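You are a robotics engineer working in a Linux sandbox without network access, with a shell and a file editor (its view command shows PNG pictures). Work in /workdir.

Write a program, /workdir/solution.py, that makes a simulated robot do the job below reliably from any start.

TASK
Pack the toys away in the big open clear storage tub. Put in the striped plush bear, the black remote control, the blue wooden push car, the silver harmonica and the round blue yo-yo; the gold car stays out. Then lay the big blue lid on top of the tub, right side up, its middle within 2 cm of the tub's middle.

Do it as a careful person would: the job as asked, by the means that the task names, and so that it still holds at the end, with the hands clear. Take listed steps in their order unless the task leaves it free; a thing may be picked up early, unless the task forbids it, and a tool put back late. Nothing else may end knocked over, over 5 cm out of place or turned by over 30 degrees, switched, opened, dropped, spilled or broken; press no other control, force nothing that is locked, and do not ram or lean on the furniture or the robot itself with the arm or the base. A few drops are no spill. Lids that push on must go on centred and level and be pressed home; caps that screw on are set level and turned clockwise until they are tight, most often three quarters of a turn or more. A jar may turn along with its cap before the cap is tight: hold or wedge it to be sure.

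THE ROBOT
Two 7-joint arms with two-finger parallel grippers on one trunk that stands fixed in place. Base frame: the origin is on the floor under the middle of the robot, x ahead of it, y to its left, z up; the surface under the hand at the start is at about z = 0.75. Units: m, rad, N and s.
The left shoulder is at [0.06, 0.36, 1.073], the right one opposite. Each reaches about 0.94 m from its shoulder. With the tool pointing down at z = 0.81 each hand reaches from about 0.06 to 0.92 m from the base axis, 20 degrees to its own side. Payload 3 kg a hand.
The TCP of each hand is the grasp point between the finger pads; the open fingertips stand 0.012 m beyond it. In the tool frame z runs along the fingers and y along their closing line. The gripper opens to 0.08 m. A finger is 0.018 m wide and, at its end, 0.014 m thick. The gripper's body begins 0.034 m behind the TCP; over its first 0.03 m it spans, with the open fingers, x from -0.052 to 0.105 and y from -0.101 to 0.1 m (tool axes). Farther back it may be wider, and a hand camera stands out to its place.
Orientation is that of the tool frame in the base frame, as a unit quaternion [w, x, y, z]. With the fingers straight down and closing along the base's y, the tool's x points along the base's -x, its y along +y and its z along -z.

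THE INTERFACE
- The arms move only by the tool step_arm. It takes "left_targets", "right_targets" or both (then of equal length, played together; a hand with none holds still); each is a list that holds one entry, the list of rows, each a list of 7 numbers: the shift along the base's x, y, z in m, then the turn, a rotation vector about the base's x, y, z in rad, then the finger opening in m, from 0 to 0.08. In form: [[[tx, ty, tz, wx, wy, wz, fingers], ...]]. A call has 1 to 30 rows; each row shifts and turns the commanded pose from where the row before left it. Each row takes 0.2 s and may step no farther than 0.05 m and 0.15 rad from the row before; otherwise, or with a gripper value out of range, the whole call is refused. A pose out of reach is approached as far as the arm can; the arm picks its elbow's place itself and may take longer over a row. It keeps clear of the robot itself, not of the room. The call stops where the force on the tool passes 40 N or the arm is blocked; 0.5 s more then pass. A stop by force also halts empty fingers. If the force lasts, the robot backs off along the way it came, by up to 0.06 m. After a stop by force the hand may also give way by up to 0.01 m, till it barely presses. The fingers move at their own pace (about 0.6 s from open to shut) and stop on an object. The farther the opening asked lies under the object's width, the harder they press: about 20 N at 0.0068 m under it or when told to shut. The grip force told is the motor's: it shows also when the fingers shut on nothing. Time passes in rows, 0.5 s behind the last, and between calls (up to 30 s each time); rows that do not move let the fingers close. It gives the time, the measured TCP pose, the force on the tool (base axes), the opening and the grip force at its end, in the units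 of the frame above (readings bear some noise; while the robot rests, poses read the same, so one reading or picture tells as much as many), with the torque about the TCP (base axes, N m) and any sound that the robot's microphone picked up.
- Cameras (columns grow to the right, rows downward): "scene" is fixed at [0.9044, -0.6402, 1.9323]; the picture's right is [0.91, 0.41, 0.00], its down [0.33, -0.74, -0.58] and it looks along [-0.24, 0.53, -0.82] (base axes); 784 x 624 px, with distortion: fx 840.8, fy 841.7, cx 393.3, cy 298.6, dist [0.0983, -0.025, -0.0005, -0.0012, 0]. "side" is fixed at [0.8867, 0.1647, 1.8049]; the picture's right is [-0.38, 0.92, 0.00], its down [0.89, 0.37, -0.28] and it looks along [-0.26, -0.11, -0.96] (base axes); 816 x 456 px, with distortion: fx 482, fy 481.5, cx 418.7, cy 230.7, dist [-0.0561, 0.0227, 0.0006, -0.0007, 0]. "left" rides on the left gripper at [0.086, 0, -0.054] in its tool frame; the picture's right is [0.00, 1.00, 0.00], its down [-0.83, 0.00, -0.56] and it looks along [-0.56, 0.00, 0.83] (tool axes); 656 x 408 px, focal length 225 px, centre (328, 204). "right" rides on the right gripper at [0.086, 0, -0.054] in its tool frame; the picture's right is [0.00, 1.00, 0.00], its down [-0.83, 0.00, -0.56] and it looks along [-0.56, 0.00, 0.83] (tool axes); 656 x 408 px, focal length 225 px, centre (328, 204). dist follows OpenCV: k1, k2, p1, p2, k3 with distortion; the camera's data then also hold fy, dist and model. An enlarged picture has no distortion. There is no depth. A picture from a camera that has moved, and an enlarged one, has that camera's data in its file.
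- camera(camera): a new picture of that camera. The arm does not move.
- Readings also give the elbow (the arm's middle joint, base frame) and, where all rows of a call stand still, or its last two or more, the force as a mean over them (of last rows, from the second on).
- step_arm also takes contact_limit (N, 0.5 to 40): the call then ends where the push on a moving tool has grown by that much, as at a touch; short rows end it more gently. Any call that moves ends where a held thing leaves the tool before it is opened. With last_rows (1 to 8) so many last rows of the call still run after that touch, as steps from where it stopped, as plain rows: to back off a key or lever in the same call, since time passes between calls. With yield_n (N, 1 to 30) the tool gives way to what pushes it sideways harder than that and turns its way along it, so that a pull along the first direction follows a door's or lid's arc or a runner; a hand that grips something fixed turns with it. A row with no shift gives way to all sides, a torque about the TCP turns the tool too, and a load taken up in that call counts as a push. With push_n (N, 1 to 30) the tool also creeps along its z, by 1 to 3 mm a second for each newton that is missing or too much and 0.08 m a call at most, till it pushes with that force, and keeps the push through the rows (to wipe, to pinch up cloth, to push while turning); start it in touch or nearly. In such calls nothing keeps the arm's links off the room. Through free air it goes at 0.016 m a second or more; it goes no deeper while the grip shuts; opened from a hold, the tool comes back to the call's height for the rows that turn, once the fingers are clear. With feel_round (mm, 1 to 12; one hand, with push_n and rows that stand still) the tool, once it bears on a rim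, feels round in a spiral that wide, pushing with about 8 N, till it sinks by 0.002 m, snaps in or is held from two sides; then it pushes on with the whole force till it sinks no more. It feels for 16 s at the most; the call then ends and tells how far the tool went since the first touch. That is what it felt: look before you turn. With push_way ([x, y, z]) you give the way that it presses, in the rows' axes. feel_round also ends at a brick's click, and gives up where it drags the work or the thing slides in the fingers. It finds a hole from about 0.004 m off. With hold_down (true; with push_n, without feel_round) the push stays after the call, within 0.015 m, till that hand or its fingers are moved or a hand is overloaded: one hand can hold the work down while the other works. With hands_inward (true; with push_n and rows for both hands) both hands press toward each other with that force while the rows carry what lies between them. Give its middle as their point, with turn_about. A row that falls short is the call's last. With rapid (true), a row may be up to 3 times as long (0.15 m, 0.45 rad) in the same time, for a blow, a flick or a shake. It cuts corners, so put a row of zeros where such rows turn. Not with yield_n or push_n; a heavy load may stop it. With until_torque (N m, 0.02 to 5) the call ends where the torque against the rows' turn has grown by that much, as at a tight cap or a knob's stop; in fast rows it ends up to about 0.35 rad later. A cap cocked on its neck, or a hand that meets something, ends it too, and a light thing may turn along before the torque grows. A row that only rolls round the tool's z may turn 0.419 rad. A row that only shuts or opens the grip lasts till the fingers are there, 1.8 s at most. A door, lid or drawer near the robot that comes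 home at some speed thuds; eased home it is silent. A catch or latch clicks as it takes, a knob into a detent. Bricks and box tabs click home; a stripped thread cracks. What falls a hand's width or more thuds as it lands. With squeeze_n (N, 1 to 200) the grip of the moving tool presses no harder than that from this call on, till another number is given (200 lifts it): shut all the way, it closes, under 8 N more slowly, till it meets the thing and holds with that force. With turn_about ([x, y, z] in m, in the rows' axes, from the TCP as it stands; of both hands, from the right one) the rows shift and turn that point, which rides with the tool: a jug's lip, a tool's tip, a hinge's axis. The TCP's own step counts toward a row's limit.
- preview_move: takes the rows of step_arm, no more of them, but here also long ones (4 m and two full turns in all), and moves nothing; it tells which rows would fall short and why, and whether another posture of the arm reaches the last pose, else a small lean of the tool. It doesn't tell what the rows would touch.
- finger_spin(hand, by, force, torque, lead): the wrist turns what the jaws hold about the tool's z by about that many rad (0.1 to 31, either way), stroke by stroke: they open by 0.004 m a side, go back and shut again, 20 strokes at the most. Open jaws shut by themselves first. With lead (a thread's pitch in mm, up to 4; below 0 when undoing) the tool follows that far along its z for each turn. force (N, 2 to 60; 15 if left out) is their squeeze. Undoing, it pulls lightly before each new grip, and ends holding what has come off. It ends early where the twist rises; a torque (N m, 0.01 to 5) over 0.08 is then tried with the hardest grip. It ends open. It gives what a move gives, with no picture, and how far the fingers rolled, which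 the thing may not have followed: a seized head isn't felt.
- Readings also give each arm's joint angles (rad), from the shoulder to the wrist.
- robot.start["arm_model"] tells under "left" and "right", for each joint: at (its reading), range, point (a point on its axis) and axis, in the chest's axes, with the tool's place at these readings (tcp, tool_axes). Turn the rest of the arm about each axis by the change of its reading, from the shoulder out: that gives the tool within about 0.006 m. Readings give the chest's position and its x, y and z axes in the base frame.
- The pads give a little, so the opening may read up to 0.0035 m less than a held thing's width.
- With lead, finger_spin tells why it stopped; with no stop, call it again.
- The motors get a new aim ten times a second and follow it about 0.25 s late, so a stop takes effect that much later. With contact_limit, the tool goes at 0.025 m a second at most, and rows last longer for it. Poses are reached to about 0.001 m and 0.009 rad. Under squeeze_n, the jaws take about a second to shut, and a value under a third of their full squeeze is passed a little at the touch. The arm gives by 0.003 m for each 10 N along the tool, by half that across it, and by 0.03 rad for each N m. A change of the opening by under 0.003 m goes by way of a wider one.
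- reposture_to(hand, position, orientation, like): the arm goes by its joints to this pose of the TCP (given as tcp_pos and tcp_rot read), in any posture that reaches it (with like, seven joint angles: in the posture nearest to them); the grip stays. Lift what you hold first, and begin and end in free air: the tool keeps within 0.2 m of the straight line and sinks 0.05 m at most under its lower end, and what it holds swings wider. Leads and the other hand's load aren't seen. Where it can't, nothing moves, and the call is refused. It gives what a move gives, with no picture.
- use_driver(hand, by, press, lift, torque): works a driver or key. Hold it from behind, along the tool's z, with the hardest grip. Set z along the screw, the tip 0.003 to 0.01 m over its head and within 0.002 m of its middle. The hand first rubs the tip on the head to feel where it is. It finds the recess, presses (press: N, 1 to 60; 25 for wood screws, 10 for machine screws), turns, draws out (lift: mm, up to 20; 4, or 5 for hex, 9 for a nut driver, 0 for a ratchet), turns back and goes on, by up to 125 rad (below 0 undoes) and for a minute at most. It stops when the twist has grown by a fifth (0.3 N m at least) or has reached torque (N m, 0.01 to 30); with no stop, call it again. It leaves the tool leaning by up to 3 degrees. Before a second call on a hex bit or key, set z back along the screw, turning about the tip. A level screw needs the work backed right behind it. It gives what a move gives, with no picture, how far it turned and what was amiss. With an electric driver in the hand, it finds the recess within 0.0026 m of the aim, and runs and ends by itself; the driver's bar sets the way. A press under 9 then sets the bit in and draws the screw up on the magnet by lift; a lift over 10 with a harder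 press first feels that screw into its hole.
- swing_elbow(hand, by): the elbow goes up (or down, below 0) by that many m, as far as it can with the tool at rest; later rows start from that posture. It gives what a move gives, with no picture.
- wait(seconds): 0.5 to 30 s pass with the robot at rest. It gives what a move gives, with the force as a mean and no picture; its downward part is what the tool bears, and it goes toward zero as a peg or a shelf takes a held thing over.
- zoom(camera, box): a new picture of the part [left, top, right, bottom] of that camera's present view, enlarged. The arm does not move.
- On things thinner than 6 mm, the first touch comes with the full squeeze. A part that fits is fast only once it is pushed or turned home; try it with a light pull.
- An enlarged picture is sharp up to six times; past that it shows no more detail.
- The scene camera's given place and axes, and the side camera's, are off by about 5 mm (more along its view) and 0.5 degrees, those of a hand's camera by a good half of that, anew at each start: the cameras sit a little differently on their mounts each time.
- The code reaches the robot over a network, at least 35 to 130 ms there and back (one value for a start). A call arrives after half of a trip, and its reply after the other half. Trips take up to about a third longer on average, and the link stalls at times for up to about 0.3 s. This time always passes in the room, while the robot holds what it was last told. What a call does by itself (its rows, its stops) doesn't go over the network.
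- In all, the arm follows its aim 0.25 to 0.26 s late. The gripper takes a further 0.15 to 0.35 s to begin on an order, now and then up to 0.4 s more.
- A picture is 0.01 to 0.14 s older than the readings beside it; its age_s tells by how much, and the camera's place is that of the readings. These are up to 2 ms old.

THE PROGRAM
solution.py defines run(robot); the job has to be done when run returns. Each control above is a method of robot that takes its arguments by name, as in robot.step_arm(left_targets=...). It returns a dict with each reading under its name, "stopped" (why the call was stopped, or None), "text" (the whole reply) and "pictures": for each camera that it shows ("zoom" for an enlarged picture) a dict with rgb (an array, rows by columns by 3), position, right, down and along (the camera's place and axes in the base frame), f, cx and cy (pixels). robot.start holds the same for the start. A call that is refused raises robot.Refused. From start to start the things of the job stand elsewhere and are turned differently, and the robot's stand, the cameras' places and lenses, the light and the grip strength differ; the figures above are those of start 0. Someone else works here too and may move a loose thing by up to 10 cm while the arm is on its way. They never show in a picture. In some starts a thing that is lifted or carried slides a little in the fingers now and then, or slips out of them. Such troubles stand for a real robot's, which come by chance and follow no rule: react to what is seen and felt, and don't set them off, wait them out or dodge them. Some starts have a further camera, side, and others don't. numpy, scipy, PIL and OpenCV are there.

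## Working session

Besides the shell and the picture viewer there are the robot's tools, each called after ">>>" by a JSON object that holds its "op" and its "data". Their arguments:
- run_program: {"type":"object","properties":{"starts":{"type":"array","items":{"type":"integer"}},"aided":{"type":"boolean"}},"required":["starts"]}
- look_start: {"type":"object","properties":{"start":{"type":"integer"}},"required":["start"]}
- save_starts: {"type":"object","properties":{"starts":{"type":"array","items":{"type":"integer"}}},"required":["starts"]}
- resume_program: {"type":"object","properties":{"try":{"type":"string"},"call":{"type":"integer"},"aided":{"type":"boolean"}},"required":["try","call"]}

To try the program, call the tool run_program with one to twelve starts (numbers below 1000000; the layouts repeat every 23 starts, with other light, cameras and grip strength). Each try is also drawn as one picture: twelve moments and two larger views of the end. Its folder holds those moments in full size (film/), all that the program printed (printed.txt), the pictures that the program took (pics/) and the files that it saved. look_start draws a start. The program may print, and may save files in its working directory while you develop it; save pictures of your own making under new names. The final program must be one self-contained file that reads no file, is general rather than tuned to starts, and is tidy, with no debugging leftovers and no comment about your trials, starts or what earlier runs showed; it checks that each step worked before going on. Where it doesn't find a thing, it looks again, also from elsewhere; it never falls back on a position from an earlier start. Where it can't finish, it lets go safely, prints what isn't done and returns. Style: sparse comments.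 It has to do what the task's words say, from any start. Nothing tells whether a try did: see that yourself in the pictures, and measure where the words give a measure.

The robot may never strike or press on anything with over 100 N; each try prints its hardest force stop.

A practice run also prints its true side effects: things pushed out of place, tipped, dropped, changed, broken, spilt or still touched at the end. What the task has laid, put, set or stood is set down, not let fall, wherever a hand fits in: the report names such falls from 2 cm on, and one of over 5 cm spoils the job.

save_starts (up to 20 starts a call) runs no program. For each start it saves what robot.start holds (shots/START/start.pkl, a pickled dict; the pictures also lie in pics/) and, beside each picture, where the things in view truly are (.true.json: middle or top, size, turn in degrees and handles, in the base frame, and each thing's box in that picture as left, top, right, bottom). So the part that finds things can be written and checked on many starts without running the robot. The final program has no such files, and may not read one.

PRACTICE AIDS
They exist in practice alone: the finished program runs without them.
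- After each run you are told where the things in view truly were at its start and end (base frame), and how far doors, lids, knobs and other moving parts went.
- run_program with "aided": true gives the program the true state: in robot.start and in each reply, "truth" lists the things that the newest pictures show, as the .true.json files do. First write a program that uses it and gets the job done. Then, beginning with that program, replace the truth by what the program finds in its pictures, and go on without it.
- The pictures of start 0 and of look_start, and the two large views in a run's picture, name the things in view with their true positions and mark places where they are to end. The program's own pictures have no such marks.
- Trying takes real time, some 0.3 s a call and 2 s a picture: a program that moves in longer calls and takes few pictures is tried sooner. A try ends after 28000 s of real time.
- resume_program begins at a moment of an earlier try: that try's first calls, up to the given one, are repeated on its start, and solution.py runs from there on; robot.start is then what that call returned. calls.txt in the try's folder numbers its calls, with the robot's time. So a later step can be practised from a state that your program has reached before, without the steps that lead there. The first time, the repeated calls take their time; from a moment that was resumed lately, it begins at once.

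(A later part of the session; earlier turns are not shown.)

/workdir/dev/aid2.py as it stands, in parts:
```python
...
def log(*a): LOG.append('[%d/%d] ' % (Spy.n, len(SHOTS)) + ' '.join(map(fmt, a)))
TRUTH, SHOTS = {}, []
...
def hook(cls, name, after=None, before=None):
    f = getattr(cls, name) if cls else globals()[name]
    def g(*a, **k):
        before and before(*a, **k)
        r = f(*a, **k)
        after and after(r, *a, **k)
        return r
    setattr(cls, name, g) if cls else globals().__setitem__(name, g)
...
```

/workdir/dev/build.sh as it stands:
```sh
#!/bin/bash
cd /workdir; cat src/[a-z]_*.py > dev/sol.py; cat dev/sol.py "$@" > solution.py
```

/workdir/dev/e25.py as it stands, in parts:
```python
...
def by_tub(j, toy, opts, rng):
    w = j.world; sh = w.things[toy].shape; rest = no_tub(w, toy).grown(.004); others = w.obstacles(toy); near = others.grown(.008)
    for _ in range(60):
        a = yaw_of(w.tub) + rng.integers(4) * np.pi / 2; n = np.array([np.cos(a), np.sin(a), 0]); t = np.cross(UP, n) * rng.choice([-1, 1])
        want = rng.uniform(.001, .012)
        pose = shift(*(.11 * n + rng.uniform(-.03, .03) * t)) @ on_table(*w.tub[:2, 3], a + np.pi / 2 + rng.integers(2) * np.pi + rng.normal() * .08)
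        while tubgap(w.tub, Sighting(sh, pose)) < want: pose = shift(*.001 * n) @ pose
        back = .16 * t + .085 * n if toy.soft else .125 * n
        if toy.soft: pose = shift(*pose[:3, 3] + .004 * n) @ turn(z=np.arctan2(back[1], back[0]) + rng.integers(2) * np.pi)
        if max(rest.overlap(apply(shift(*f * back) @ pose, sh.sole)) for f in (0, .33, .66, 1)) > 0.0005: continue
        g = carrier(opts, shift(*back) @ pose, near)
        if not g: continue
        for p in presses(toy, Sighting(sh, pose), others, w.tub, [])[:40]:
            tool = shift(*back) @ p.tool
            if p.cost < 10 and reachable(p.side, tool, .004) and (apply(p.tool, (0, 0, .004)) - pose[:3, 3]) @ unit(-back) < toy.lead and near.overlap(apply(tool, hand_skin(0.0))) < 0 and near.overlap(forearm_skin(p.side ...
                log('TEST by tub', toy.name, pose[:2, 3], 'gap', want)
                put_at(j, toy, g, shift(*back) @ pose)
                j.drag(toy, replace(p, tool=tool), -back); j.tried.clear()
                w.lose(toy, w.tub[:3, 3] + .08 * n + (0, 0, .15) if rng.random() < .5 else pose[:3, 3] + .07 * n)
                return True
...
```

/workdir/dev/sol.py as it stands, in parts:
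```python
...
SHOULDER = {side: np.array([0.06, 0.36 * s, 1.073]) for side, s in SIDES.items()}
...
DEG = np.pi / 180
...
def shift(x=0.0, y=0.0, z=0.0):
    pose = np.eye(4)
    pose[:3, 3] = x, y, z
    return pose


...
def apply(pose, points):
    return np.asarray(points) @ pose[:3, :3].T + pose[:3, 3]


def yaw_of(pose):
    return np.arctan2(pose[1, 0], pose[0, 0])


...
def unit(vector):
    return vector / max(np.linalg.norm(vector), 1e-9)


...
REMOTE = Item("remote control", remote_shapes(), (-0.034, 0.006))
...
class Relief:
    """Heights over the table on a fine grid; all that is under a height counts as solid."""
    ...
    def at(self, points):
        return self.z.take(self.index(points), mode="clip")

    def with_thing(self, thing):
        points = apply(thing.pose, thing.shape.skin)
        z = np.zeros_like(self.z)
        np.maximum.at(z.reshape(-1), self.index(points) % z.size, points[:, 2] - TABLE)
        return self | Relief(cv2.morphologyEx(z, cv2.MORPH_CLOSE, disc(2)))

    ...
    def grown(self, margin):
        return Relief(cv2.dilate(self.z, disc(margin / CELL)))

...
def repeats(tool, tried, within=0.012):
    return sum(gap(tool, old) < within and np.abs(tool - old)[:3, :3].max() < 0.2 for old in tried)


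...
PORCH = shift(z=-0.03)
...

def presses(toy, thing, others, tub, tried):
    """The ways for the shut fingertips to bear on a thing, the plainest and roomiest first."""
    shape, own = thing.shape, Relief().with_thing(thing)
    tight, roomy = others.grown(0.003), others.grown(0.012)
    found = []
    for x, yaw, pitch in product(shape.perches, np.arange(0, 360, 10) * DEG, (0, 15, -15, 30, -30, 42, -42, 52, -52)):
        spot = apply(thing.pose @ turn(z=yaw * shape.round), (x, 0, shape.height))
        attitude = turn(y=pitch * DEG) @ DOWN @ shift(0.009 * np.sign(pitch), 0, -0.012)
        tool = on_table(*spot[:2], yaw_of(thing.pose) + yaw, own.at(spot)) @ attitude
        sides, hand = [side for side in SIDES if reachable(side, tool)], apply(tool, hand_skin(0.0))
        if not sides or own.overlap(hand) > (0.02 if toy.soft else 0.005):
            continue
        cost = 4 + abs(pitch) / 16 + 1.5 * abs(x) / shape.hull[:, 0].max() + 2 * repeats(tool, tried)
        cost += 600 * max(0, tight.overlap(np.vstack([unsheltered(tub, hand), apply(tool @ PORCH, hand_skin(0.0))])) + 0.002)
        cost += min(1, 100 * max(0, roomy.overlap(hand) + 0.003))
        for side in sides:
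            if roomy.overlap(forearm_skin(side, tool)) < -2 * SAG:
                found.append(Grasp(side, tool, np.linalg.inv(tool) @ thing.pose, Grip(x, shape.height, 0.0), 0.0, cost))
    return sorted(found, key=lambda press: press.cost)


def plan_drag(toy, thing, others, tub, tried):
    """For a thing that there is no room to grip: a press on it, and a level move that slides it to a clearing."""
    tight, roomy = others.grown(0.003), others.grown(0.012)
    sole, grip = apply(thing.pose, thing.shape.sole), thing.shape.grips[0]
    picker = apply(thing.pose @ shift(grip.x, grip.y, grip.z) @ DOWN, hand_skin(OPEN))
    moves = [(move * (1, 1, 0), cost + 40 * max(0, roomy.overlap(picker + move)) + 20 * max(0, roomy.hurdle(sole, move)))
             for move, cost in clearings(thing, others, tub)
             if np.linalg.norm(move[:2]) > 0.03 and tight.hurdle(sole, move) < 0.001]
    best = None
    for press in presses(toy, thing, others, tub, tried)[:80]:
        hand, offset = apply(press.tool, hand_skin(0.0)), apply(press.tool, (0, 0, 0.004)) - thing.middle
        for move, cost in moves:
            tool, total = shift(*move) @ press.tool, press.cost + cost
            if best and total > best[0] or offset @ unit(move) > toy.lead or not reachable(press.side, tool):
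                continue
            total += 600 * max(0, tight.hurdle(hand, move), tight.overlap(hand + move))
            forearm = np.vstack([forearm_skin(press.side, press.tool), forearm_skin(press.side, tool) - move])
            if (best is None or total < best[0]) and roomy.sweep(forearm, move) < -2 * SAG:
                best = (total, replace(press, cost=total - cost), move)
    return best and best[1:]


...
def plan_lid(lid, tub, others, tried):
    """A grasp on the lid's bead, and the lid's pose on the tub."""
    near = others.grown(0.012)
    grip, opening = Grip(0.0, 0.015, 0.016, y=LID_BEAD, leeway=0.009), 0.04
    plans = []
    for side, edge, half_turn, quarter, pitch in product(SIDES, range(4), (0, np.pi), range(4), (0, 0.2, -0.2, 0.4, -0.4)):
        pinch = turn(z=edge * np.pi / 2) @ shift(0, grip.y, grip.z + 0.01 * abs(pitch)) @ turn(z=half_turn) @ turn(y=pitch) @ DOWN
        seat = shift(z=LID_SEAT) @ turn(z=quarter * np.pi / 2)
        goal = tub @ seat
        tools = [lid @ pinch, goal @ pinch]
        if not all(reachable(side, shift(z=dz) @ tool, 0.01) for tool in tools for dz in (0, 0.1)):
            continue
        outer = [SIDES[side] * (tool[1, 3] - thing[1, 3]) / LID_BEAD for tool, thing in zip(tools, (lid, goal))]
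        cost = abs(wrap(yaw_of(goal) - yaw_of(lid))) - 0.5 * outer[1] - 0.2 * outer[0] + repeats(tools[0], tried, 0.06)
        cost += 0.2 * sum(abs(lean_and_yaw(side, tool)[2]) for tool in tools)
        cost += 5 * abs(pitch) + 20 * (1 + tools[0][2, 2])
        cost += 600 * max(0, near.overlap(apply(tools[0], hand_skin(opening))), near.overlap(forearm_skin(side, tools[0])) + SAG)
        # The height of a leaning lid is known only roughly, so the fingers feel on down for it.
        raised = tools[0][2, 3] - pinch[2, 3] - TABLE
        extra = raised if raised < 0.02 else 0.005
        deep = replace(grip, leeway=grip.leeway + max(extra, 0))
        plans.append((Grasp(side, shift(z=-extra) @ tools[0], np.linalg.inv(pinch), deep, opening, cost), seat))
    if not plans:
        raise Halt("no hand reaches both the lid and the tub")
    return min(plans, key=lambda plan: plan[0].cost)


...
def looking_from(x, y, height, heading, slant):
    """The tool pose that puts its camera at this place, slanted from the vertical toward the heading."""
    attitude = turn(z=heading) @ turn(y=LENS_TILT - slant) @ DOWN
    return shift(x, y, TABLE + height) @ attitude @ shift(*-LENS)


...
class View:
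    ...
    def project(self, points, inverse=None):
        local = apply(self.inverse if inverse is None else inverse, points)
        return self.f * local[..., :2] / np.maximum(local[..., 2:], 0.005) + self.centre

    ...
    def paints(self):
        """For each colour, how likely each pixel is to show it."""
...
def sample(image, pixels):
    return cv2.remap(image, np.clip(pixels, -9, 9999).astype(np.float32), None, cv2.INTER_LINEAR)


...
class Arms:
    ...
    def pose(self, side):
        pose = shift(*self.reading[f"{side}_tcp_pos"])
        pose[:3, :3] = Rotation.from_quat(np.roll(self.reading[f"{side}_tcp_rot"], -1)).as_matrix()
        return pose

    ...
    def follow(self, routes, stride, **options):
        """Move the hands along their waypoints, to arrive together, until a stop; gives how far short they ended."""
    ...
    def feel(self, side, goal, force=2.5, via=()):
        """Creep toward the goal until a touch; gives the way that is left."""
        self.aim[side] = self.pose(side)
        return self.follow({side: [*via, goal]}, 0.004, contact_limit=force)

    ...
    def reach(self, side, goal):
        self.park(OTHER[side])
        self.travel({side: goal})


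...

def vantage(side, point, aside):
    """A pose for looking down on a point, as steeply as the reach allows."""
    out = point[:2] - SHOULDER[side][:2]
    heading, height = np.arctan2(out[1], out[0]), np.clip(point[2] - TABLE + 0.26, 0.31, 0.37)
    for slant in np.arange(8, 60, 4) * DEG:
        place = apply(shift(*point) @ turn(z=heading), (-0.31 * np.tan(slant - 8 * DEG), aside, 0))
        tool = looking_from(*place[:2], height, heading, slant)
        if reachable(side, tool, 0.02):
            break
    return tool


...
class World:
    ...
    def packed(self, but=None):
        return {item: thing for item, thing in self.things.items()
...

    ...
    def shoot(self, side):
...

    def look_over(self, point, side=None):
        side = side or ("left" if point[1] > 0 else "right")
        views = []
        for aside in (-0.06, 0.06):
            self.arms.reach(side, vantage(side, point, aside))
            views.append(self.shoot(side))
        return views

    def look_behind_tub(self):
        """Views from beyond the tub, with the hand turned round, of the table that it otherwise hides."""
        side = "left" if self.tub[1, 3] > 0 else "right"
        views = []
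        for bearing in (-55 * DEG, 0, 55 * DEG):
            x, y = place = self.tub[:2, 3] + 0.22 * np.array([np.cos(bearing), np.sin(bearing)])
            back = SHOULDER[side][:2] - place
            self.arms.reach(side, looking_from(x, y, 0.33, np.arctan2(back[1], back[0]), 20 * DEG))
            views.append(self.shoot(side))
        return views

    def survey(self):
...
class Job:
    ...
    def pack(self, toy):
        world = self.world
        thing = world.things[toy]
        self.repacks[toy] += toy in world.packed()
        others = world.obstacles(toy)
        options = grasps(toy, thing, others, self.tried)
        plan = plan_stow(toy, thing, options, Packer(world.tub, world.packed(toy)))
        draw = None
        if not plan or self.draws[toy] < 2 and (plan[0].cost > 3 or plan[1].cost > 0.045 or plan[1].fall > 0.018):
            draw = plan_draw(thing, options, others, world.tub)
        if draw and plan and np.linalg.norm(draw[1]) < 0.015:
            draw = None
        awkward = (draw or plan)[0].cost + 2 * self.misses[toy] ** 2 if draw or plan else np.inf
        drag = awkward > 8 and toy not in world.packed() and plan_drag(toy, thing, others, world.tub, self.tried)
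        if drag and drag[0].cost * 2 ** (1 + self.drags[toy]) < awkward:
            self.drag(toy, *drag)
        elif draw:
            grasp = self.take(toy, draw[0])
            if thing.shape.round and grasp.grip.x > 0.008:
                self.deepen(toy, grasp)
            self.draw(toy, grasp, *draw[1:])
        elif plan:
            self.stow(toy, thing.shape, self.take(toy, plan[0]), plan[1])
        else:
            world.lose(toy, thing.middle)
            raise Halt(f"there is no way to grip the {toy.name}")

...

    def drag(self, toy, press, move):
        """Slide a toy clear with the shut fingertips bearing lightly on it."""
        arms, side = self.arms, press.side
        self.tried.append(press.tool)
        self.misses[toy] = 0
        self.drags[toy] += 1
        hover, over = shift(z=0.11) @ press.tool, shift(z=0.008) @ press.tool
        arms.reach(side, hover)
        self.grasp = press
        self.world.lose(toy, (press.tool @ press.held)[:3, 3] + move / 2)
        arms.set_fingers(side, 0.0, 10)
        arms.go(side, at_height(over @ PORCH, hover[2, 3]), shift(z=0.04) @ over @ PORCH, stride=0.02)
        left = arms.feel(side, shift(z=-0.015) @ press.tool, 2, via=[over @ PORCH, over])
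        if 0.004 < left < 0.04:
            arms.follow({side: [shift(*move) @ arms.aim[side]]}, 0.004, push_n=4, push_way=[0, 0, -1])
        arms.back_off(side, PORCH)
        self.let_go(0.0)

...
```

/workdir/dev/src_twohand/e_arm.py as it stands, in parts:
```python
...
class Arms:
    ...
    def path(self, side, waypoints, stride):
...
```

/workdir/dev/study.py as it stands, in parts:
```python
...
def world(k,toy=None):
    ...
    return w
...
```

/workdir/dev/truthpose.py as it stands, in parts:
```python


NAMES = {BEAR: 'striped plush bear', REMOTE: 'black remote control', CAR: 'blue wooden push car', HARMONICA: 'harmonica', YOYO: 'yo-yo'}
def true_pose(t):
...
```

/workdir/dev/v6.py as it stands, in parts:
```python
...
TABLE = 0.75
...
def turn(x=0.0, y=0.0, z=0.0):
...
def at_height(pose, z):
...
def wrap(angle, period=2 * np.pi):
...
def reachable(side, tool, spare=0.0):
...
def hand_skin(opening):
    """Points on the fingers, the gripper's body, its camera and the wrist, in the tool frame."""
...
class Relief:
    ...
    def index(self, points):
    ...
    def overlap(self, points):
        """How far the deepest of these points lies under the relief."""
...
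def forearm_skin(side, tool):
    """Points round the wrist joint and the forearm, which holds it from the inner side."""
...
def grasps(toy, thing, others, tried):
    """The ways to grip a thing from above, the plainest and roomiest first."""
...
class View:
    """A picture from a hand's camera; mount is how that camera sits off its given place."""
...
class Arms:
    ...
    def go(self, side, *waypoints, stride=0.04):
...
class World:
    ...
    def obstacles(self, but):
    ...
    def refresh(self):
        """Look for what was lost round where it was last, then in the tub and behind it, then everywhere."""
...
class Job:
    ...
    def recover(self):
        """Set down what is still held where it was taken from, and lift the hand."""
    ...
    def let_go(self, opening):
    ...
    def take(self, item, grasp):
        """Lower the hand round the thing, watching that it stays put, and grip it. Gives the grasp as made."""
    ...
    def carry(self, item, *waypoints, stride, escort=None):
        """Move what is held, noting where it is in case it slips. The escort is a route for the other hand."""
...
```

```bash
cd /workdir; cat dev/ed.py; grep -n "def looking_from" -A8 src/d_see.py; python3 - <<'E'
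def sub(p,a,b):
    s=open(p).read(); assert s.count(a)==1,(p,a,s.count(a)); open(p,'w').write(s.replace(a,b))
p='src/c_plan.py'
sub(p,'''def presses(toy, thing, others, tub, tried):
    """The ways for the shut fingertips to bear on a thing, the plainest and roomiest first."""
    shape, own = thing.shape, Relief().with_thing(thing)
    tight, roomy = others.grown(0.003), others.grown(0.012)
    found = []
    for x, yaw, pitch in product(shape.perches, np.arange(0, 360, 10) * DEG, (0, 15, -15, 30, -30, 42, -42, 52, -52)):
''','''def presses(toy, thing, others, tub, tried, on_top):
    """The ways for the shut fingertips to bear on a thing or to stand behind its end, the plainest and roomiest first."""
    shape, own = thing.shape, Relief().with_thing(thing)
    tight, roomy = others.grown(0.003), others.grown(0.012)
    end = shape.hull[:, 0].max()
    places = shape.perches if on_top else (-end - 0.022, end + 0.022)
    found = []
    for x, yaw, pitch in product(places, np.arange(0, 360, 10) * DEG, (0, 15, -15, 30, -30, 42, -42, 52, -52)):
''')
sub(p,"yaw_of(thing.pose) + yaw, own.at(spot)) @ attitude","yaw_of(thing.pose) + yaw, own.at(spot) if on_top else 0.012) @ attitude")
sub(p,"cost = 4 + abs(pitch) / 16 + 1.5 * abs(x) / shape.hull[:, 0].max() + 2 * repeats(tool, tried)",
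      "cost = 4 + abs(pitch) / 16 + 1.5 * abs(x / end if on_top else np.sin(2 * yaw)) + 2 * repeats(tool, tried)")
sub(p,"def plan_drag(toy, thing, others, tub, tried):","def plan_drag(toy, thing, others, tub, tried, on_top):")
sub(p,"presses(toy, thing, others, tub, tried)[:80]:","presses(toy, thing, others, tub, tried, on_top)[:80]:")
sub(p,'''- thing.middle
        for move, cost in moves:''','''- thing.middle
        lead = toy.lead if on_top else -0.95 * abs(press.grip.x)
        for move, cost in moves:''')
sub(p,"offset @ unit(move) > toy.lead or","offset @ unit(move) > lead or")
p='src/f_world.py'
sub(p,'''    def look_behind_tub(self):
        """Views from beyond the tub, with the hand turned round, of the table that it otherwise hides."""
        side = "left" if self.tub[1, 3] > 0 else "right"
        views = []
        for bearing in (-55 * DEG, 0, 55 * DEG):
            x, y = place = self.tub[:2, 3] + 0.22 * np.array([np.cos(bearing), np.sin(bearing)])
            back = SHOULDER[side][:2] - place
            self.arms.reach(side, looking_from(x, y, 0.33, np.arctan2(back[1], back[0]), 20 * DEG))
            views.append(self.shoot(side))
        return views
''','''    def look_back(self, side, place, height):
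        """A view with the hand turned round, which takes the camera farther out."""
        back = SHOULDER[side][:2] - place
        self.arms.reach(side, looking_from(*place, height, np.arctan2(back[1], back[0]), 20 * DEG))
        return self.shoot(side)

    def look_behind_tub(self):
        middle = self.tub[:2, 3]
        return [self.look_back(nearer_side(middle), middle + 0.22 * np.array([np.cos(bearing), np.sin(bearing)]), 0.33)
                for bearing in (-55 * DEG, 0, 55 * DEG)]

    def shows_key(self, remote):
        """Tells whether the remote's orange key is to be seen, so that it does not lie on it."""
        key = apply(remote.pose, next(part.skin for part in remote.shape.parts if part.colour == "orange"))
        middle, across = key.mean(0), remote.pose[:3, 1]
        place = middle + 3 * across * (across @ (middle - remote.middle))
        with suppress(Halt):
            view = self.look_back(nearer_side(place), place[:2], 0.26)
            return np.mean(sample(view.paints["orange"], view.project(key)[None])) > 0.15
        return False
''')
sub(p,'''        side = side or ("left" if point[1] > 0 else "right")
''','''        side = side or nearer_side(point)
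''')
sub(p,'''def vantage(side, point, aside):''','''def nearer_side(point):
    return "left" if point[1] > 0 else "right"


def vantage(side, point, aside):''')
p='src/g_job.py'
sub(p,'''        drag = awkward > 8 and toy not in world.packed() and plan_drag(toy, thing, others, world.tub, self.tried)
        if drag and drag[0].cost * 2 ** (1 + self.drags[toy]) < awkward:
            self.drag(toy, *drag)
        elif draw:
''','''        if awkward > 8 and toy not in world.packed():
            on_top = toy is not REMOTE or world.shows_key(thing)
            drag = plan_drag(toy, thing, others, world.tub, self.tried, on_top)
            if drag and drag[0].cost * 2 ** (1 + self.drags[toy]) < awkward:
                return self.drag(toy, *drag, on_top)
        if draw:
''')
sub(p,'''    def drag(self, toy, press, move):
        """Slide a toy clear with the shut fingertips bearing lightly on it."""''','''    def drag(self, toy, press, move, on_top):
        """Slide a toy clear with the shut fingertips, which bear lightly on its top or push its end."""''')
sub(p,'''        left = arms.feel(side, shift(z=-0.015) @ press.tool, 2, via=[over @ PORCH, over])
        if 0.004 < left < 0.04:
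            arms.follow({side: [shift(*move) @ arms.aim[side]]}, 0.004, push_n=4, push_way=[0, 0, -1])
''','''        left = arms.feel(side, shift(z=-0.015 * on_top) @ press.tool, 2, via=[over @ PORCH, over])
        if on_top and 0.004 < left < 0.04:
            arms.follow({side: [shift(*move) @ arms.aim[side]]}, 0.004, push_n=4, push_way=[0, 0, -1])
        elif not on_top and left < 0.004:
            arms.feel(side, shift(*move + 0.01 * unit(move)) @ press.tool, 3)
''')
E
cat src/[a-z]_*.py > dev/sol.py; sed -n 60,100p dev/aid2.py; sed -n 70,100p dev/e25.py; cat dev/m_cl.py; cat dev/brief.sh
```

```text
def sub(f,a,b,n=1):
    f='/workdir/'+f; s=open(f).read(); assert s.count(a)==n,(f,a,s.count(a)); open(f,'w').write(s.replace(a,b))
def between(f,a,b,new):
    f='/workdir/'+f; s=open(f).read(); i=s.index(a); j=s.index(b,i+1) if b else len(s); open(f,'w').write(s[:i]+new+s[j:])
38:def looking_from(x, y, height, heading, slant):
39-    """The tool pose that puts its camera at this place, slanted from the vertical toward the heading."""
40-    attitude = turn(z=heading) @ turn(y=LENS_TILT - slant) @ DOWN
41-    return shift(x, y, TABLE + height) @ attitude @ shift(*-LENS)
42-
43-
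44-def blur(image, sigma):
45-    return cv2.GaussianBlur(image.astype(np.float32), (0, 0), sigma)
46-
hook(World, 'recheck', lambda r, w, i, s: log('  recheck', terr(i, r), 'drift', drift(w.things[i], r)))
hook(World, 'track_tub', lambda r, w, v, h=(): (h or not r) and log('  track', r, tuberr(w)))
hook(Job, 'take', lambda r, j, i, g: log('  width', j.arms.width(g.side)), lambda j, i, g: log('TAKE', i.name, g.side, 'cost', g.cost, 'grip', (g.grip.x, g.grip.angle, g.grip.risk), 'lean', (lean_and_yaw(g.side, g.tool)[0][:2] / DEG).round()))
hook(Job, 'draw', None, lambda j, t, g, m, l: log('  DRAW', m, l))
hook(Job, 'drag', None, lambda j, t, g, m: log('DRAG', t.name, g.side, 'cost', g.cost, 'x', g.grip.x, 'at', g.tool[:3, 3], 'lean', (lean_and_yaw(g.side, g.tool)[0][:2] / DEG).round(), m))
hook(Job, 'stow', None, lambda j, t, sh, g, s: log('  stow fall', s.fall, 'cost', s.cost, 'rest', s.rest[2, 3] - TABLE))
hook(Arms, 'feel', lambda r, *a, **k: r > 0.003 and log('  feel left', r))
hook(Halt, '__init__', lambda r, h, m: log('HALT', m[:100]))
hook(None, 'fit_held_lid', lambda r, *a: log('  held', terr(LID, r)))
_run = run
def run(robot):
    t = time.process_time()
    try: _run(Spy(robot))
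    finally:
        pickle.dump(SHOTS, open('shots.pkl', 'wb')); log('cpu', time.process_time() - t)
        open('log.txt', 'w').write('\n'.join(LOG) + '\n')
_undone = Job.undone
Job.undone = lambda j: [i for i in _undone(j) if i is not LID]
WATCH[-2:-2] = ['clear pencil case', 'clear pencil case lid', 'white battery tray']
MODE = on_clutter
#!/bin/bash
# brief.sh RUN : notable events of each try
for d in /workdir/runs/$1_start*; do echo "== ${d##*_} $(cat $d/printed.txt 2>/dev/null | tr -d '\n' | cut -c1-200)"
python - $d <<'P'
import sys,re
for l in open(sys.argv[1]+'/log.txt'):
    l=re.sub(' +',' ',l.strip()); show=False
    if re.search('HALT|FAILED|REFUSED|DRAW|DRAG|TEST|track False',l): show=True
    if 'STOP' in l and 'left the tool' not in l: show=True
    m=re.search(r'moved \[(.*)\]',l)
    if m:
        d=[abs(float(x)) for x in m[1].split()]; show=max(d)>.02 or 'gold' in l or ('tub moved' in l and max(d)>.007)
    m=re.search(r'feel left (\S+)',l)
    if m: show=float(m[1])>.0075
    m=re.search(r'TAKE.*cost (\S+)',l)
    if m: show=float(m[1])>7
    if 'survey' in l and not re.match(r'\[2[0-5]/12',l): show=True
    if show: print('  ',re.sub(r'stopped in row (\d+) \(\w+ hand\): ',r'row \1 ',l)[:110])
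P
done
```

```bash
cd /workdir; sed -i "s/lambda j, t, g, m: log('DRAG', t.name,/lambda j, t, g, m, top: log('DRAG', top, t.name,/" dev/aid2.py
sed -i "s/w.tub, \[\])\[:40\]:/w.tub, [], True)[:40]:/; s/replace(p, tool=tool), -back)/replace(p, tool=tool), -back, True)/" dev/e25.py
python3 - <<'E'
s=open('dev/aid2.py').read()
s=s.replace("_run = run\n",'''def keyval(r, w, th):
    d = SHOTS[-1]; p = dict(d['pic']); p['rgb'] = cv2.imdecode(p['rgb'], 1); v = View(d['side'], p, .08, w.mounts[d['side']])
    key = apply(th.pose, next(q.skin for q in th.shape.parts if q.colour == 'orange')); k = TRUTH.get('orange forward key'); t = TRUTH['black remote control']
    log('TEST key', r, 'val', float(np.mean(sample(v.paints['orange'], v.project(key)[None]))), 'shape', REMOTE.shapes.index(th.shape), 'tilt', t.get('tilt'), 'key err', k and np.subtract(k['centre'], key.mean(0)))
hook(World, 'shows_key', keyval)
_run = run
''')
open('dev/aid2.py','w').write(s)
E
cat > dev/e26.py <<'E'


_clear = clearings
def tumble(j, rng):
    w = j.world; th = w.things[REMOTE]; o = w.obstacles(REMOTE); near = o.grown(.012)
    key = apply(th.pose, next(q.skin for q in th.shape.parts if q.colour == 'orange')).mean(0)
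    s = -np.sign(th.pose[:3, 1] @ (key - th.middle)) or 1
    for g in [g for g in grasps(REMOTE, th, o, []) if not g.grip.risk and g.cost < 4][:30]:
        for move, c in _clear(th, o, w.tub)[:12]:
            pose = shift(*move) @ shift(z=.055) @ th.pose @ turn(x=s * 62 * DEG); tool = pose @ np.linalg.inv(g.held)
            if reachable(g.side, tool, .01) and reachable(g.side, shift(z=.1) @ tool, .01) and near.overlap(apply(tool, hand_skin(.05))) < -.002 and near.overlap(forearm_skin(g.side, tool)) < -.04:
                g = j.take(REMOTE, g)
                j.carry(REMOTE, at_height(g.tool, TABLE + .18), at_height(tool, TABLE + .18), tool, stride=.02)
                j.let_go(.06); j.arms.go(g.side, at_height(tool, TABLE + .24), at_height(g.tool, TABLE + .24)); j.tried.clear(); return log('TEST tumbled')
def work(j):
    global clearings
    w = j.world; rng = np.random.default_rng(0)
    for n in range(3):
        try:
            w.refresh(); th = w.things[REMOTE]; w.shows_key(th)
            clearings = lambda *a: [m for m in _clear(*a) if np.linalg.norm(m[0]) > .08]
            d = plan_drag(REMOTE, th, w.obstacles(REMOTE), w.tub, [], False); clearings = _clear
            if d:
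                t0 = dict(TRUTH['black remote control']); j.drag(REMOTE, *d, False); w.refresh(); t1 = TRUTH['black remote control']
                log('TEST shove off', np.subtract(t1['centre'], t0['centre']) - d[1], 'turn', wrap(yaw_of(w.things[REMOTE].pose) - yaw_of(th.pose), np.pi) / DEG, 'tilt', t0.get('tilt'), t1.get('tilt'))
            if n < 2: tumble(j, rng)
        except Halt: j.recover()
Job.work = work
E
dev/build.sh dev/truthpose.py dev/aid2.py dev/e26.py
```

```text
(no output)
```

>>> {"op": "run_program", "data": {"starts": [387,383,388,390], "aided": true}}

```text
start 387: the program ran to its end; ended at 190 s after 73 calls; force stops 0; side effects: none; picture: runs/073_start387/film.png
truly, at the start (base frame, m): striped plush bear middle [0.609, -0.276, 0.78]; clear storage tub middle [0.454, 0.13, 0.804], turned -90.0 degrees; blue wooden push car middle [0.626, 0.071, 0.785], turned -108.0 degrees; black remote control middle [0.743, -0.233, 0.765], turned -60.0 degrees; yo-yo middle [0.855, -0.012, 0.768], turned 80.0 degrees; harmonica middle [0.622, -0.091, 0.76], turned 54.0 degrees; blue tub lid middle [0.334, -0.19, 0.757], turned -90.0 degrees; rear push car wheels middle [0.638, 0.107, 0.766], turned to 0.0 degrees (shut 0.0, open 360.0); orange forward key middle [0.712, -0.213, 0.767], slid to -0.0 (shut 0.0, open 0.002); black reverse key middle [0.73, -0.238, 0.766], slid to -0.0 (shut 0.0, open 0.002); left car door middle [0.685, -0.398, 0.779], turned to 0.0 degrees (shut 0.0, open 60.0); front push car wheels middle [0.614, 0.035, 0.766], turned to 0.0 degrees (shut 0.0, open 360.0); rear axle middle [0.628, -0.432, 0.765], turned to -0.0 degrees (shut 0.0, open 360.0); gold toy car middle [0.68, -0.431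, 0.781], turned -89.0 degrees; battery middle [0.56, 0.385, 0.761], turned 3.0 degrees
truly, at the end (base frame, m): striped plush bear middle [0.609, -0.276, 0.78]; clear storage tub middle [0.454, 0.13, 0.804], turned -90.0 degrees; blue wooden push car middle [0.626, 0.071, 0.785], turned -108.0 degrees; black remote control middle [0.701, -0.148, 0.766], turned -61.0 degrees; yo-yo middle [0.855, -0.012, 0.768], turned 80.0 degrees; harmonica middle [0.622, -0.091, 0.76], turned 54.0 degrees; blue tub lid middle [0.334, -0.19, 0.757], turned -90.0 degrees; sponge middle [0.55, 0.595, 0.766]; plastic cup middle [0.675, 0.62, 0.8], turned -90.0 degrees; battery middle [0.56, 0.455, 0.761], turned -3.0 degrees; surface spray bottle trigger middle [0.844, 0.62, 0.93], turned to -0.0 degrees (shut 0.0, open 20.0); small steel screwdriver middle [0.655, -0.535, 0.754], turned -149.0 degrees; right car door middle [0.686, -0.465, 0.779], turned to 0.0 degrees (shut 0.0, open 60.0); battery middle [0.56, 0.42, 0.761], turned 0.0 degrees; rear axle middle [0.628, -0.432, 0.765], turned to -0.0 degrees (shut 0.0, open 360.0); white battery tray middle [0.56, 0.42, 0.757], turned -90.0 degrees
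truly, parts that move: rear push car wheels turns from 0 (shut) to 360 (open) degrees: 0 at the start, 0 to 0 on the way, 0 at the end; orange forward key slides from 0 (shut) to 2 (open) mm: -0 at the start, -0 to -0 on the way, -0 at the end; black reverse key slides from 0 (shut) to 2 (open) mm: -0 at the start, -0 to -0 on the way, -0 at the end; left car door turns from 0 (shut) to 60 (open) degrees: 0 at the start, 0 to 0 on the way, 0 at the end; front push car wheels turns from 0 (shut) to 360 (open) degrees: 0 at the start, 0 to 0 on the way, 0 at the end; rear axle turns from 0 (shut) to 360 (open) degrees: -0 at the start, -0 to -0 on the way, -0 at the end; left front wheel turns from 0 (shut) to 360 (open) degrees: 0 at the start, 0 to 0 on the way, 0 at the end; clear pencil case lid turns from 0 (shut) to 110 (open) degrees: 134.7 at the start, 134.7 to 134.7 on the way, 134.7 at the end

start 383: the program ran to its end; ended at 305 s after 114 calls; force stops 0; side effects: none; picture: runs/073_start383/film.png
truly, at the start (base frame, m): striped plush bear middle [0.655, 0.007, 0.78]; clear storage tub middle [0.528, 0.23, 0.804], turned -90.0 degrees; blue wooden push car middle [0.922, 0.136, 0.785], turned -122.0 degrees; black remote control middle [0.796, -0.189, 0.765], turned -23.0 degrees; yo-yo middle [0.869, -0.039, 0.768], turned -92.0 degrees; harmonica middle [0.719, 0.172, 0.76], turned 40.0 degrees; blue tub lid middle [0.408, -0.09, 0.757], turned -90.0 degrees; rear axle middle [0.701, -0.332, 0.765], turned to -0.0 degrees (shut 0.0, open 360.0); left car door middle [0.758, -0.298, 0.779], turned to 0.0 degrees (shut 0.0, open 60.0); battery middle [0.66, 0.485, 0.761], turned 3.0 degrees; orange forward key middle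 [0.76, -0.191, 0.767], slid to -0.0 (shut 0.0, open 0.002); gold toy car middle [0.753, -0.331, 0.781], turned -89.0 degrees; right car door middle [0.759, -0.365, 0.779], turned to 0.0 degrees (shut 0.0, open 60.0); black reverse key middle [0.789, -0.202, 0.766], slid to -0.0 (shut 0.0, open 0.002); battery middle [0.66, 0.52, 0.761], turned 0.0 degrees; white battery tray middle [0.66, 0.52, 0.757], turned -90.0 degrees
truly, at the end (base frame, m): striped plush bear middle [0.655, 0.007, 0.78]; clear storage tub middle [0.528, 0.23, 0.804], turned -90.0 degrees; blue wooden push car middle [0.922, 0.136, 0.785], turned -122.0 degrees; black remote control middle [0.737, -0.172, 0.766], turned -8.0 degrees; yo-yo middle [0.869, -0.039, 0.768], turned -92.0 degrees; harmonica middle [0.719, 0.172, 0.76], turned 40.0 degrees; blue tub lid middle [0.408, -0.09, 0.757], turned -90.0 degrees; battery middle [0.66, 0.555, 0.761], turned -3.0 degrees; sponge middle [0.65, 0.695, 0.766]; battery middle [0.66, 0.52, 0.761], turned 0.0 degrees; white battery tray middle [0.66, 0.52, 0.757], turned -90.0 degrees; battery middle [0.66, 0.485, 0.761], turned 3.0 degrees; plastic cup middle [0.775, 0.72, 0.8], turned -90.0 degrees; small steel screwdriver middle [0.728, -0.435, 0.754], turned -149.0 degrees; kitchen scale tare button middle [0.829, 0.52, 0.769], slid to -0.0 (shut 0.0, open 0.002); right car door middle [0.759, -0.365, 0.779], turned to 0.0 degrees (shut 0.0, open 60.0)
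truly, parts that move: rear axle turns from 0 (shut) to 360 (open) degrees: -0 at the start, -0 to -0 on the way, -0 at the end; left car door turns from 0 (shut) to 60 (open) degrees: 0 at the start, 0 to 0 on the way, 0 at the end; orange forward key slides from 0 (shut) to 2 (open) mm: -0 at the start, -0 to -0 on the way, -0 at the end; right car door turns from 0 (shut) to 60 (open) degrees: 0 at the start, 0 to 0 on the way, 0 at the end; black reverse key slides from 0 (shut) to 2 (open) mm: -0 at the start, -0 to -0 on the way, -0 at the end; left front wheel turns from 0 (shut) to 360 (open) degrees: 0 at the start, 0 to 0 on the way, 0 at the end; right front wheel turns from 0 (shut) to 360 (open) degrees: 0 at the start, 0 to 0 on the way, 0 at the end; front push car wheels turns from 0 (shut) to 360 (open) degrees: 0 at the start, 0 to 0 on the way, 0 at the end

start 388: the program ran to its end; ended at 297 s after 114 calls; force stops 0; side effects: none; picture: runs/073_start388/film.png
truly, at the start (base frame, m): striped plush bear middle [0.502, -0.37, 0.78]; clear storage tub middle [0.487, 0.186, 0.804], turned 109.0 degrees; blue wooden push car middle [0.852, 0.381, 0.785], turned -1.0 degrees; black remote control middle [0.713, -0.092, 0.765], turned 3.0 degrees; yo-yo middle [0.875, 0.132, 0.768], turned 96.0 degrees; harmonica middle [0.691, 0.054, 0.76], turned -64.0 degrees; blue tub lid middle [0.37, -0.167, 0.757], turned -90.0 degrees; orange forward key middle [0.681, -0.11, 0.767], slid to -0.0 (shut 0.0, open 0.002); black reverse key middle [0.712, -0.106, 0.766], slid to -0.0 (shut 0.0, open 0.002)
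truly, at the end (base frame, m): striped plush bear middle [0.502, -0.37, 0.78]; clear storage tub middle [0.487, 0.186, 0.804], turned 109.0 degrees; blue wooden push car middle [0.852, 0.381, 0.785], turned -1.0 degrees; black remote control middle [0.661, -0.071, 0.766], turned -7.0 degrees; yo-yo middle [0.875, 0.132, 0.768], turned 96.0 degrees; harmonica middle [0.691, 0.054, 0.76], turned -64.0 degrees; blue tub lid middle [0.37, -0.167, 0.757], turned -90.0 degrees; battery middle [0.56, 0.555, 0.761], turned -3.0 degrees; sponge middle [0.55, 0.695, 0.766]; battery middle [0.56, 0.52, 0.761], turned 0.0 degrees; white battery tray middle [0.56, 0.52, 0.757], turned -90.0 degrees; battery middle [0.56, 0.485, 0.761], turned 3.0 degrees; plastic cup middle [0.675, 0.72, 0.8], turned -90.0 degrees; kitchen scale tare button middle [0.729, 0.52, 0.769], slid to -0.0 (shut 0.0, open 0.002); small steel screwdriver middle [0.691, -0.513, 0.754], turned -149.0 degrees; right car door middle [0.721, -0.442, 0.779], turned to 0.0 degrees (shut 0.0, open 60.0)
truly, parts that move: orange forward key slides from 0 (shut) to 2 (open) mm: -0 at the start, -0 to -0 on the way, -0 at the end; black reverse key slides from 0 (shut) to 2 (open) mm: -0 at the start, -0 to -0 on the way, -0 at the end; rear axle turns from 0 (shut) to 360 (open) degrees: -0 at the start, -0 to -0 on the way, -0 at the end; left car door turns from 0 (shut) to 60 (open) degrees: 0 at the start, 0 to 0 on the way, 0 at the end; right car door turns from 0 (shut) to 60 (open) degrees: 0 at the start, 0 to 0 on the way, 0 at the end; left front wheel turns from 0 (shut) to 360 (open) degrees: 0 at the start, 0 to 0 on the way, 0 at the end; right front wheel turns from 0 (shut) to 360 (open) degrees: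 0 at the start, 0 to 0 on the way, 0 at the end; rear push car wheels turns from 0 (shut) to 360 (open) degrees: 0 at the start, 0 to 0 on the way, 0 at the end

start 390: the program ran to its end; ended at 281 s after 107 calls; force stops 0; side effects: none; picture: runs/073_start390/film.png
truly, at the start (base frame, m): striped plush bear middle [0.543, -0.238, 0.78]; clear storage tub middle [0.482, 0.014, 0.804], turned -86.0 degrees; blue wooden push car middle [0.639, 0.301, 0.785], turned 84.0 degrees; black remote control middle [0.703, -0.382, 0.765], turned -25.0 degrees; yo-yo middle [0.918, -0.113, 0.768], turned 62.0 degrees; harmonica middle [0.772, -0.024, 0.76], turned -100.0 degrees; blue tub lid middle [0.317, -0.29, 0.757], turned -90.0 degrees; rear push car wheels middle [0.635, 0.263, 0.766], turned to 0.0 degrees (shut 0.0, open 360.0); kitchen scale tare button middle [0.729, 0.32, 0.769], slid to -0.0 (shut 0.0, open 0.002); front push car wheels middle [0.643, 0.339, 0.766], turned to 0.0 degrees (shut 0.0, open 360.0); battery middle [0.56, 0.285, 0.761], turned 3.0 degrees; battery middle [0.56, 0.32, 0.761], turned 0.0 degrees; white battery tray middle [0.56, 0.32, 0.757], turned -90.0 degrees; battery middle [0.56, 0.355, 0.761], turned -3.0 degrees; surface spray bottle trigger middle [0.844, 0.52, 0.93], turned to -0.0 degrees (shut 0.0, open 20.0); kitchen scale middle [0.815, 0.375, 0.759], turned -90.0 degrees
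truly, at the end (base frame, m): striped plush bear middle [0.543, -0.238, 0.78]; clear storage tub middle [0.482, 0.014, 0.804], turned -86.0 degrees; blue wooden push car middle [0.639, 0.301, 0.785], turned 84.0 degrees; black remote control middle [0.656, -0.35, 0.766], turned -18.0 degrees; yo-yo middle [0.918, -0.113, 0.768], turned 62.0 degrees; harmonica middle [0.772, -0.024, 0.76], turned -100.0 degrees; blue tub lid middle [0.317, -0.29, 0.757], turned -90.0 degrees; sponge middle [0.55, 0.495, 0.766]; plastic cup middle [0.675, 0.52, 0.8], turned -90.0 degrees; right car door middle [0.668, -0.564, 0.779], turned to 0.0 degrees (shut 0.0, open 60.0); gold toy car middle [0.662, -0.531, 0.781], turned -89.0 degrees; left car door middle [0.667, -0.497, 0.779], turned to 0.0 degrees (shut 0.0, open 60.0); small steel screwdriver middle [0.638, -0.635, 0.754], turned -149.0 degrees; surface spray bottle trigger middle [0.844, 0.52, 0.93], turned to -0.0 degrees (shut 0.0, open 20.0); left front wheel middle [0.714, -0.494, 0.765], turned to 0.0 degrees (shut 0.0, open 360.0); microfibre cloth middle [0.501, 0.809, 0.743], its own corners [[0.346, 0.968, 0.744], [0.343, 0.665, 0.744], [0.647, 0.657, 0.743], [0.649, 0.959, 0.746]], 100% lying open
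truly, parts that move: rear push car wheels turns from 0 (shut) to 360 (open) degrees: 0 at the start, 0 to 0 on the way, 0 at the end; kitchen scale tare button slides from 0 (shut) to 2 (open) mm: -0 at the start, -0 to -0 on the way, -0 at the end; front push car wheels turns from 0 (shut) to 360 (open) degrees: 0 at the start, 0 to 0 on the way, 0 at the end; surface spray bottle trigger turns from 0 (shut) to 20 (open) degrees: -0 at the start, -0 to -0 on the way, -0 at the end; orange forward key slides from 0 (shut) to 2 (open) mm: -0 at the start, -0 to -0 on the way, -0 at the end; black reverse key slides from 0 (shut) to 2 (open) mm: -0 at the start, -0 to -0 on the way, -0 at the end; left car door turns from 0 (shut) to 60 (open) degrees: 0 at the start, 0 to 0 on the way, 0 at the end; rear axle turns from 0 (shut) to 360 (open) degrees: -0 at the start, -0 to -0 on the way, -0 at the end
```

```bash
cd /workdir; dev/brief.sh 073
```

```text
== start383 
   [31/15] TEST key True val 0.706 shape 0 tilt 0 key err [-0.002 0.001 0. ]
   [31/15] DRAG False remote control right cost 5.902 x 0.081 at [ 0.877 -0.224 0.776] lean [ -1. -15.] [-0.067 0
   [38/15] t 104 black remote control moved [-0.065 0.016 0.001] tilt 0
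   [52/19] TEST shove off [ 0.002 -0.044 0.001] turn 17.166 tilt 0 0
   [60/22] TEST key True val 0.654 shape 0 tilt 0 key err [-0.003 0. 0. ]
   [60/22] DRAG False remote control right cost 4.000 x 0.081 at [ 0.813 -0.183 0.774] lean [ 0. -0.] [-0.093 0.0
   [82/26] TEST shove off [0.006 0.002 0. ] turn -0.447 tilt 0 0
   [90/29] TEST key True val 0.704 shape 0 tilt 0 key err [-0.001 -0. 0. ]
   [90/29] DRAG False remote control left cost 4.000 x -0.081 at [ 0.564 -0.157 0.774] lean [ 0. -0.] [ 0.096 -0.
   [113/33] TEST shove off [-0.003 -0.002 0. ] turn 0.000 tilt 0 0
== start387 
   [31/15] TEST key True val 0.743 shape 0 tilt 0 key err [-0.001 -0.001 0. ]
   [31/15] DRAG False remote control right cost 4.000 x 0.081 at [ 0.782 -0.303 0.774] lean [ 0. -0.] [-0.042 0.0
   [53/19] TEST shove off [0. 0.003 0.001] turn 0.000 tilt 0 0
   [61/22] TEST key True val 0.711 shape 0 tilt 0 key err [-0.002 0.002 0. ]
   [71/25] TEST key True val 0.658 shape 0 tilt 0 key err [-0.002 0.002 0. ]
== start388 
   [33/15] TEST key True val 0.698 shape 0 tilt 0 key err [-0.001 -0.001 0. ]
   [33/15] DRAG False remote control right cost 4.000 x 0.081 at [ 0.794 -0.088 0.774] lean [ 0. -0.] [-0.093 0.0
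   [53/19] TEST shove off [ 0.004 -0.001 0.001] turn 0.115 tilt 0 0
   [63/22] TEST key True val 0.720 shape 0 tilt 0 key err [-0.002 0. 0. ]
   [63/22] DRAG False remote control left cost 4.000 x -0.081 at [ 0.544 -0.096 0.774] lean [ 0. -0.] [0.085 0.03
   [86/26] TEST shove off [-0.001 -0.024 0. ] turn -10.760 tilt 0 0
   [94/29] TEST key True val 0.729 shape 0 tilt 0 key err [-0.001 0.001 0. ]
   [94/29] DRAG False remote control right cost 4.000 x 0.081 at [ 0.789 -0.095 0.774] lean [ 0. -0.] [-0.088 0.0
   [101/29] feel left 0.044
   [113/33] TEST shove off [ 0.041 -0.012 0. ] turn 0.000 tilt 0 0
== start390 
   [30/15] TEST key True val 0.738 shape 0 tilt 0 key err [-0.001 0.001 0. ]
   [30/15] DRAG False remote control right cost 4.000 x 0.081 at [ 0.777 -0.417 0.774] lean [ 0. -0.] [-0.084 0.0
   [36/15] t 100 black remote control moved [-0.049 0.021 0.001] tilt 0
   [36/15] feel left 0.041
   [50/19] TEST shove off [ 0.035 -0.012 0.001] turn -0.802 tilt 0 0
   [57/22] TEST key True val 0.724 shape 0 tilt 0 key err [-0.001 -0.001 0. ]
   [57/22] DRAG False remote control right cost 4.000 x -0.081 at [ 0.581 -0.326 0.774] lean [ 0. -0.] [ 0.086 -0
   [63/22] t 174 black remote control moved [ 0.083 -0.033 0. ] tilt 0
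   [75/26] TEST shove off [-0.003 -0.004 0. ] turn -4.354 tilt 0 0
   [84/29] TEST key True val 0.788 shape 0 tilt 0 key err [-0.001 -0. 0. ]
   [84/29] DRAG False remote control right cost 4.513 x 0.081 at [ 0.806 -0.435 0.774] lean [ 0. -0.] [-0.066 0.0
   [106/33] TEST shove off [-0.015 -0.02 0. ] turn 12.479 tilt 0 0
```

```bash
cd /workdir; sed -i 's/0.01 \* unit(move)) @ press.tool, 3)/0.01 * unit(move)) @ press.tool, 5)/' src/g_job.py
python3 - <<'E'
s=open('dev/e26.py').read()
s=s.replace("for move, c in _clear(th, o, w.tub)[:12]:","for (move, c), dz in product(_clear(th, o, w.tub)[:40], (.05, .06, .07, .08)):").replace("shift(z=.055)","shift(z=dz)").replace("62 * DEG","58 * DEG").replace("g.cost < 4][:30]","g.cost < 6][:60]").replace("< -.04:","< -.025:")
s=s.replace("    for n in range(3):\n        try:\n            w.refresh();","    for n in range(3):\n        try:\n            w.refresh()\n            if w.things[REMOTE].shape is not REMOTE.shapes[2]: tumble(j, rng)\n            w.refresh();").replace("            if n < 2: tumble(j, rng)\n","")
s=s.replace("w.shows_key(th)\n","[w.shows_key(replace(th, shape=q)) for q in (REMOTE.shapes if n == 0 else [th.shape])]\n")
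open('dev/e26.py','w').write(s)
E
dev/build.sh dev/truthpose.py dev/aid2.py dev/e26.py; python3 - <<'E'
import pickle,sys
sys.path.insert(0,'/workdir/dev')
for r in ('073_start388','073_start390'):
    print(r,[l for l in open(f'/workdir/runs/{r}/log.txt') if 'feel' in l or 'STOP' in l])
E
```

```text
073_start388 ['[101/29]   feel left 0.044\n']
073_start390 ['[36/15]   feel left 0.041\n', '[63/22]   feel left 0.007\n']
```

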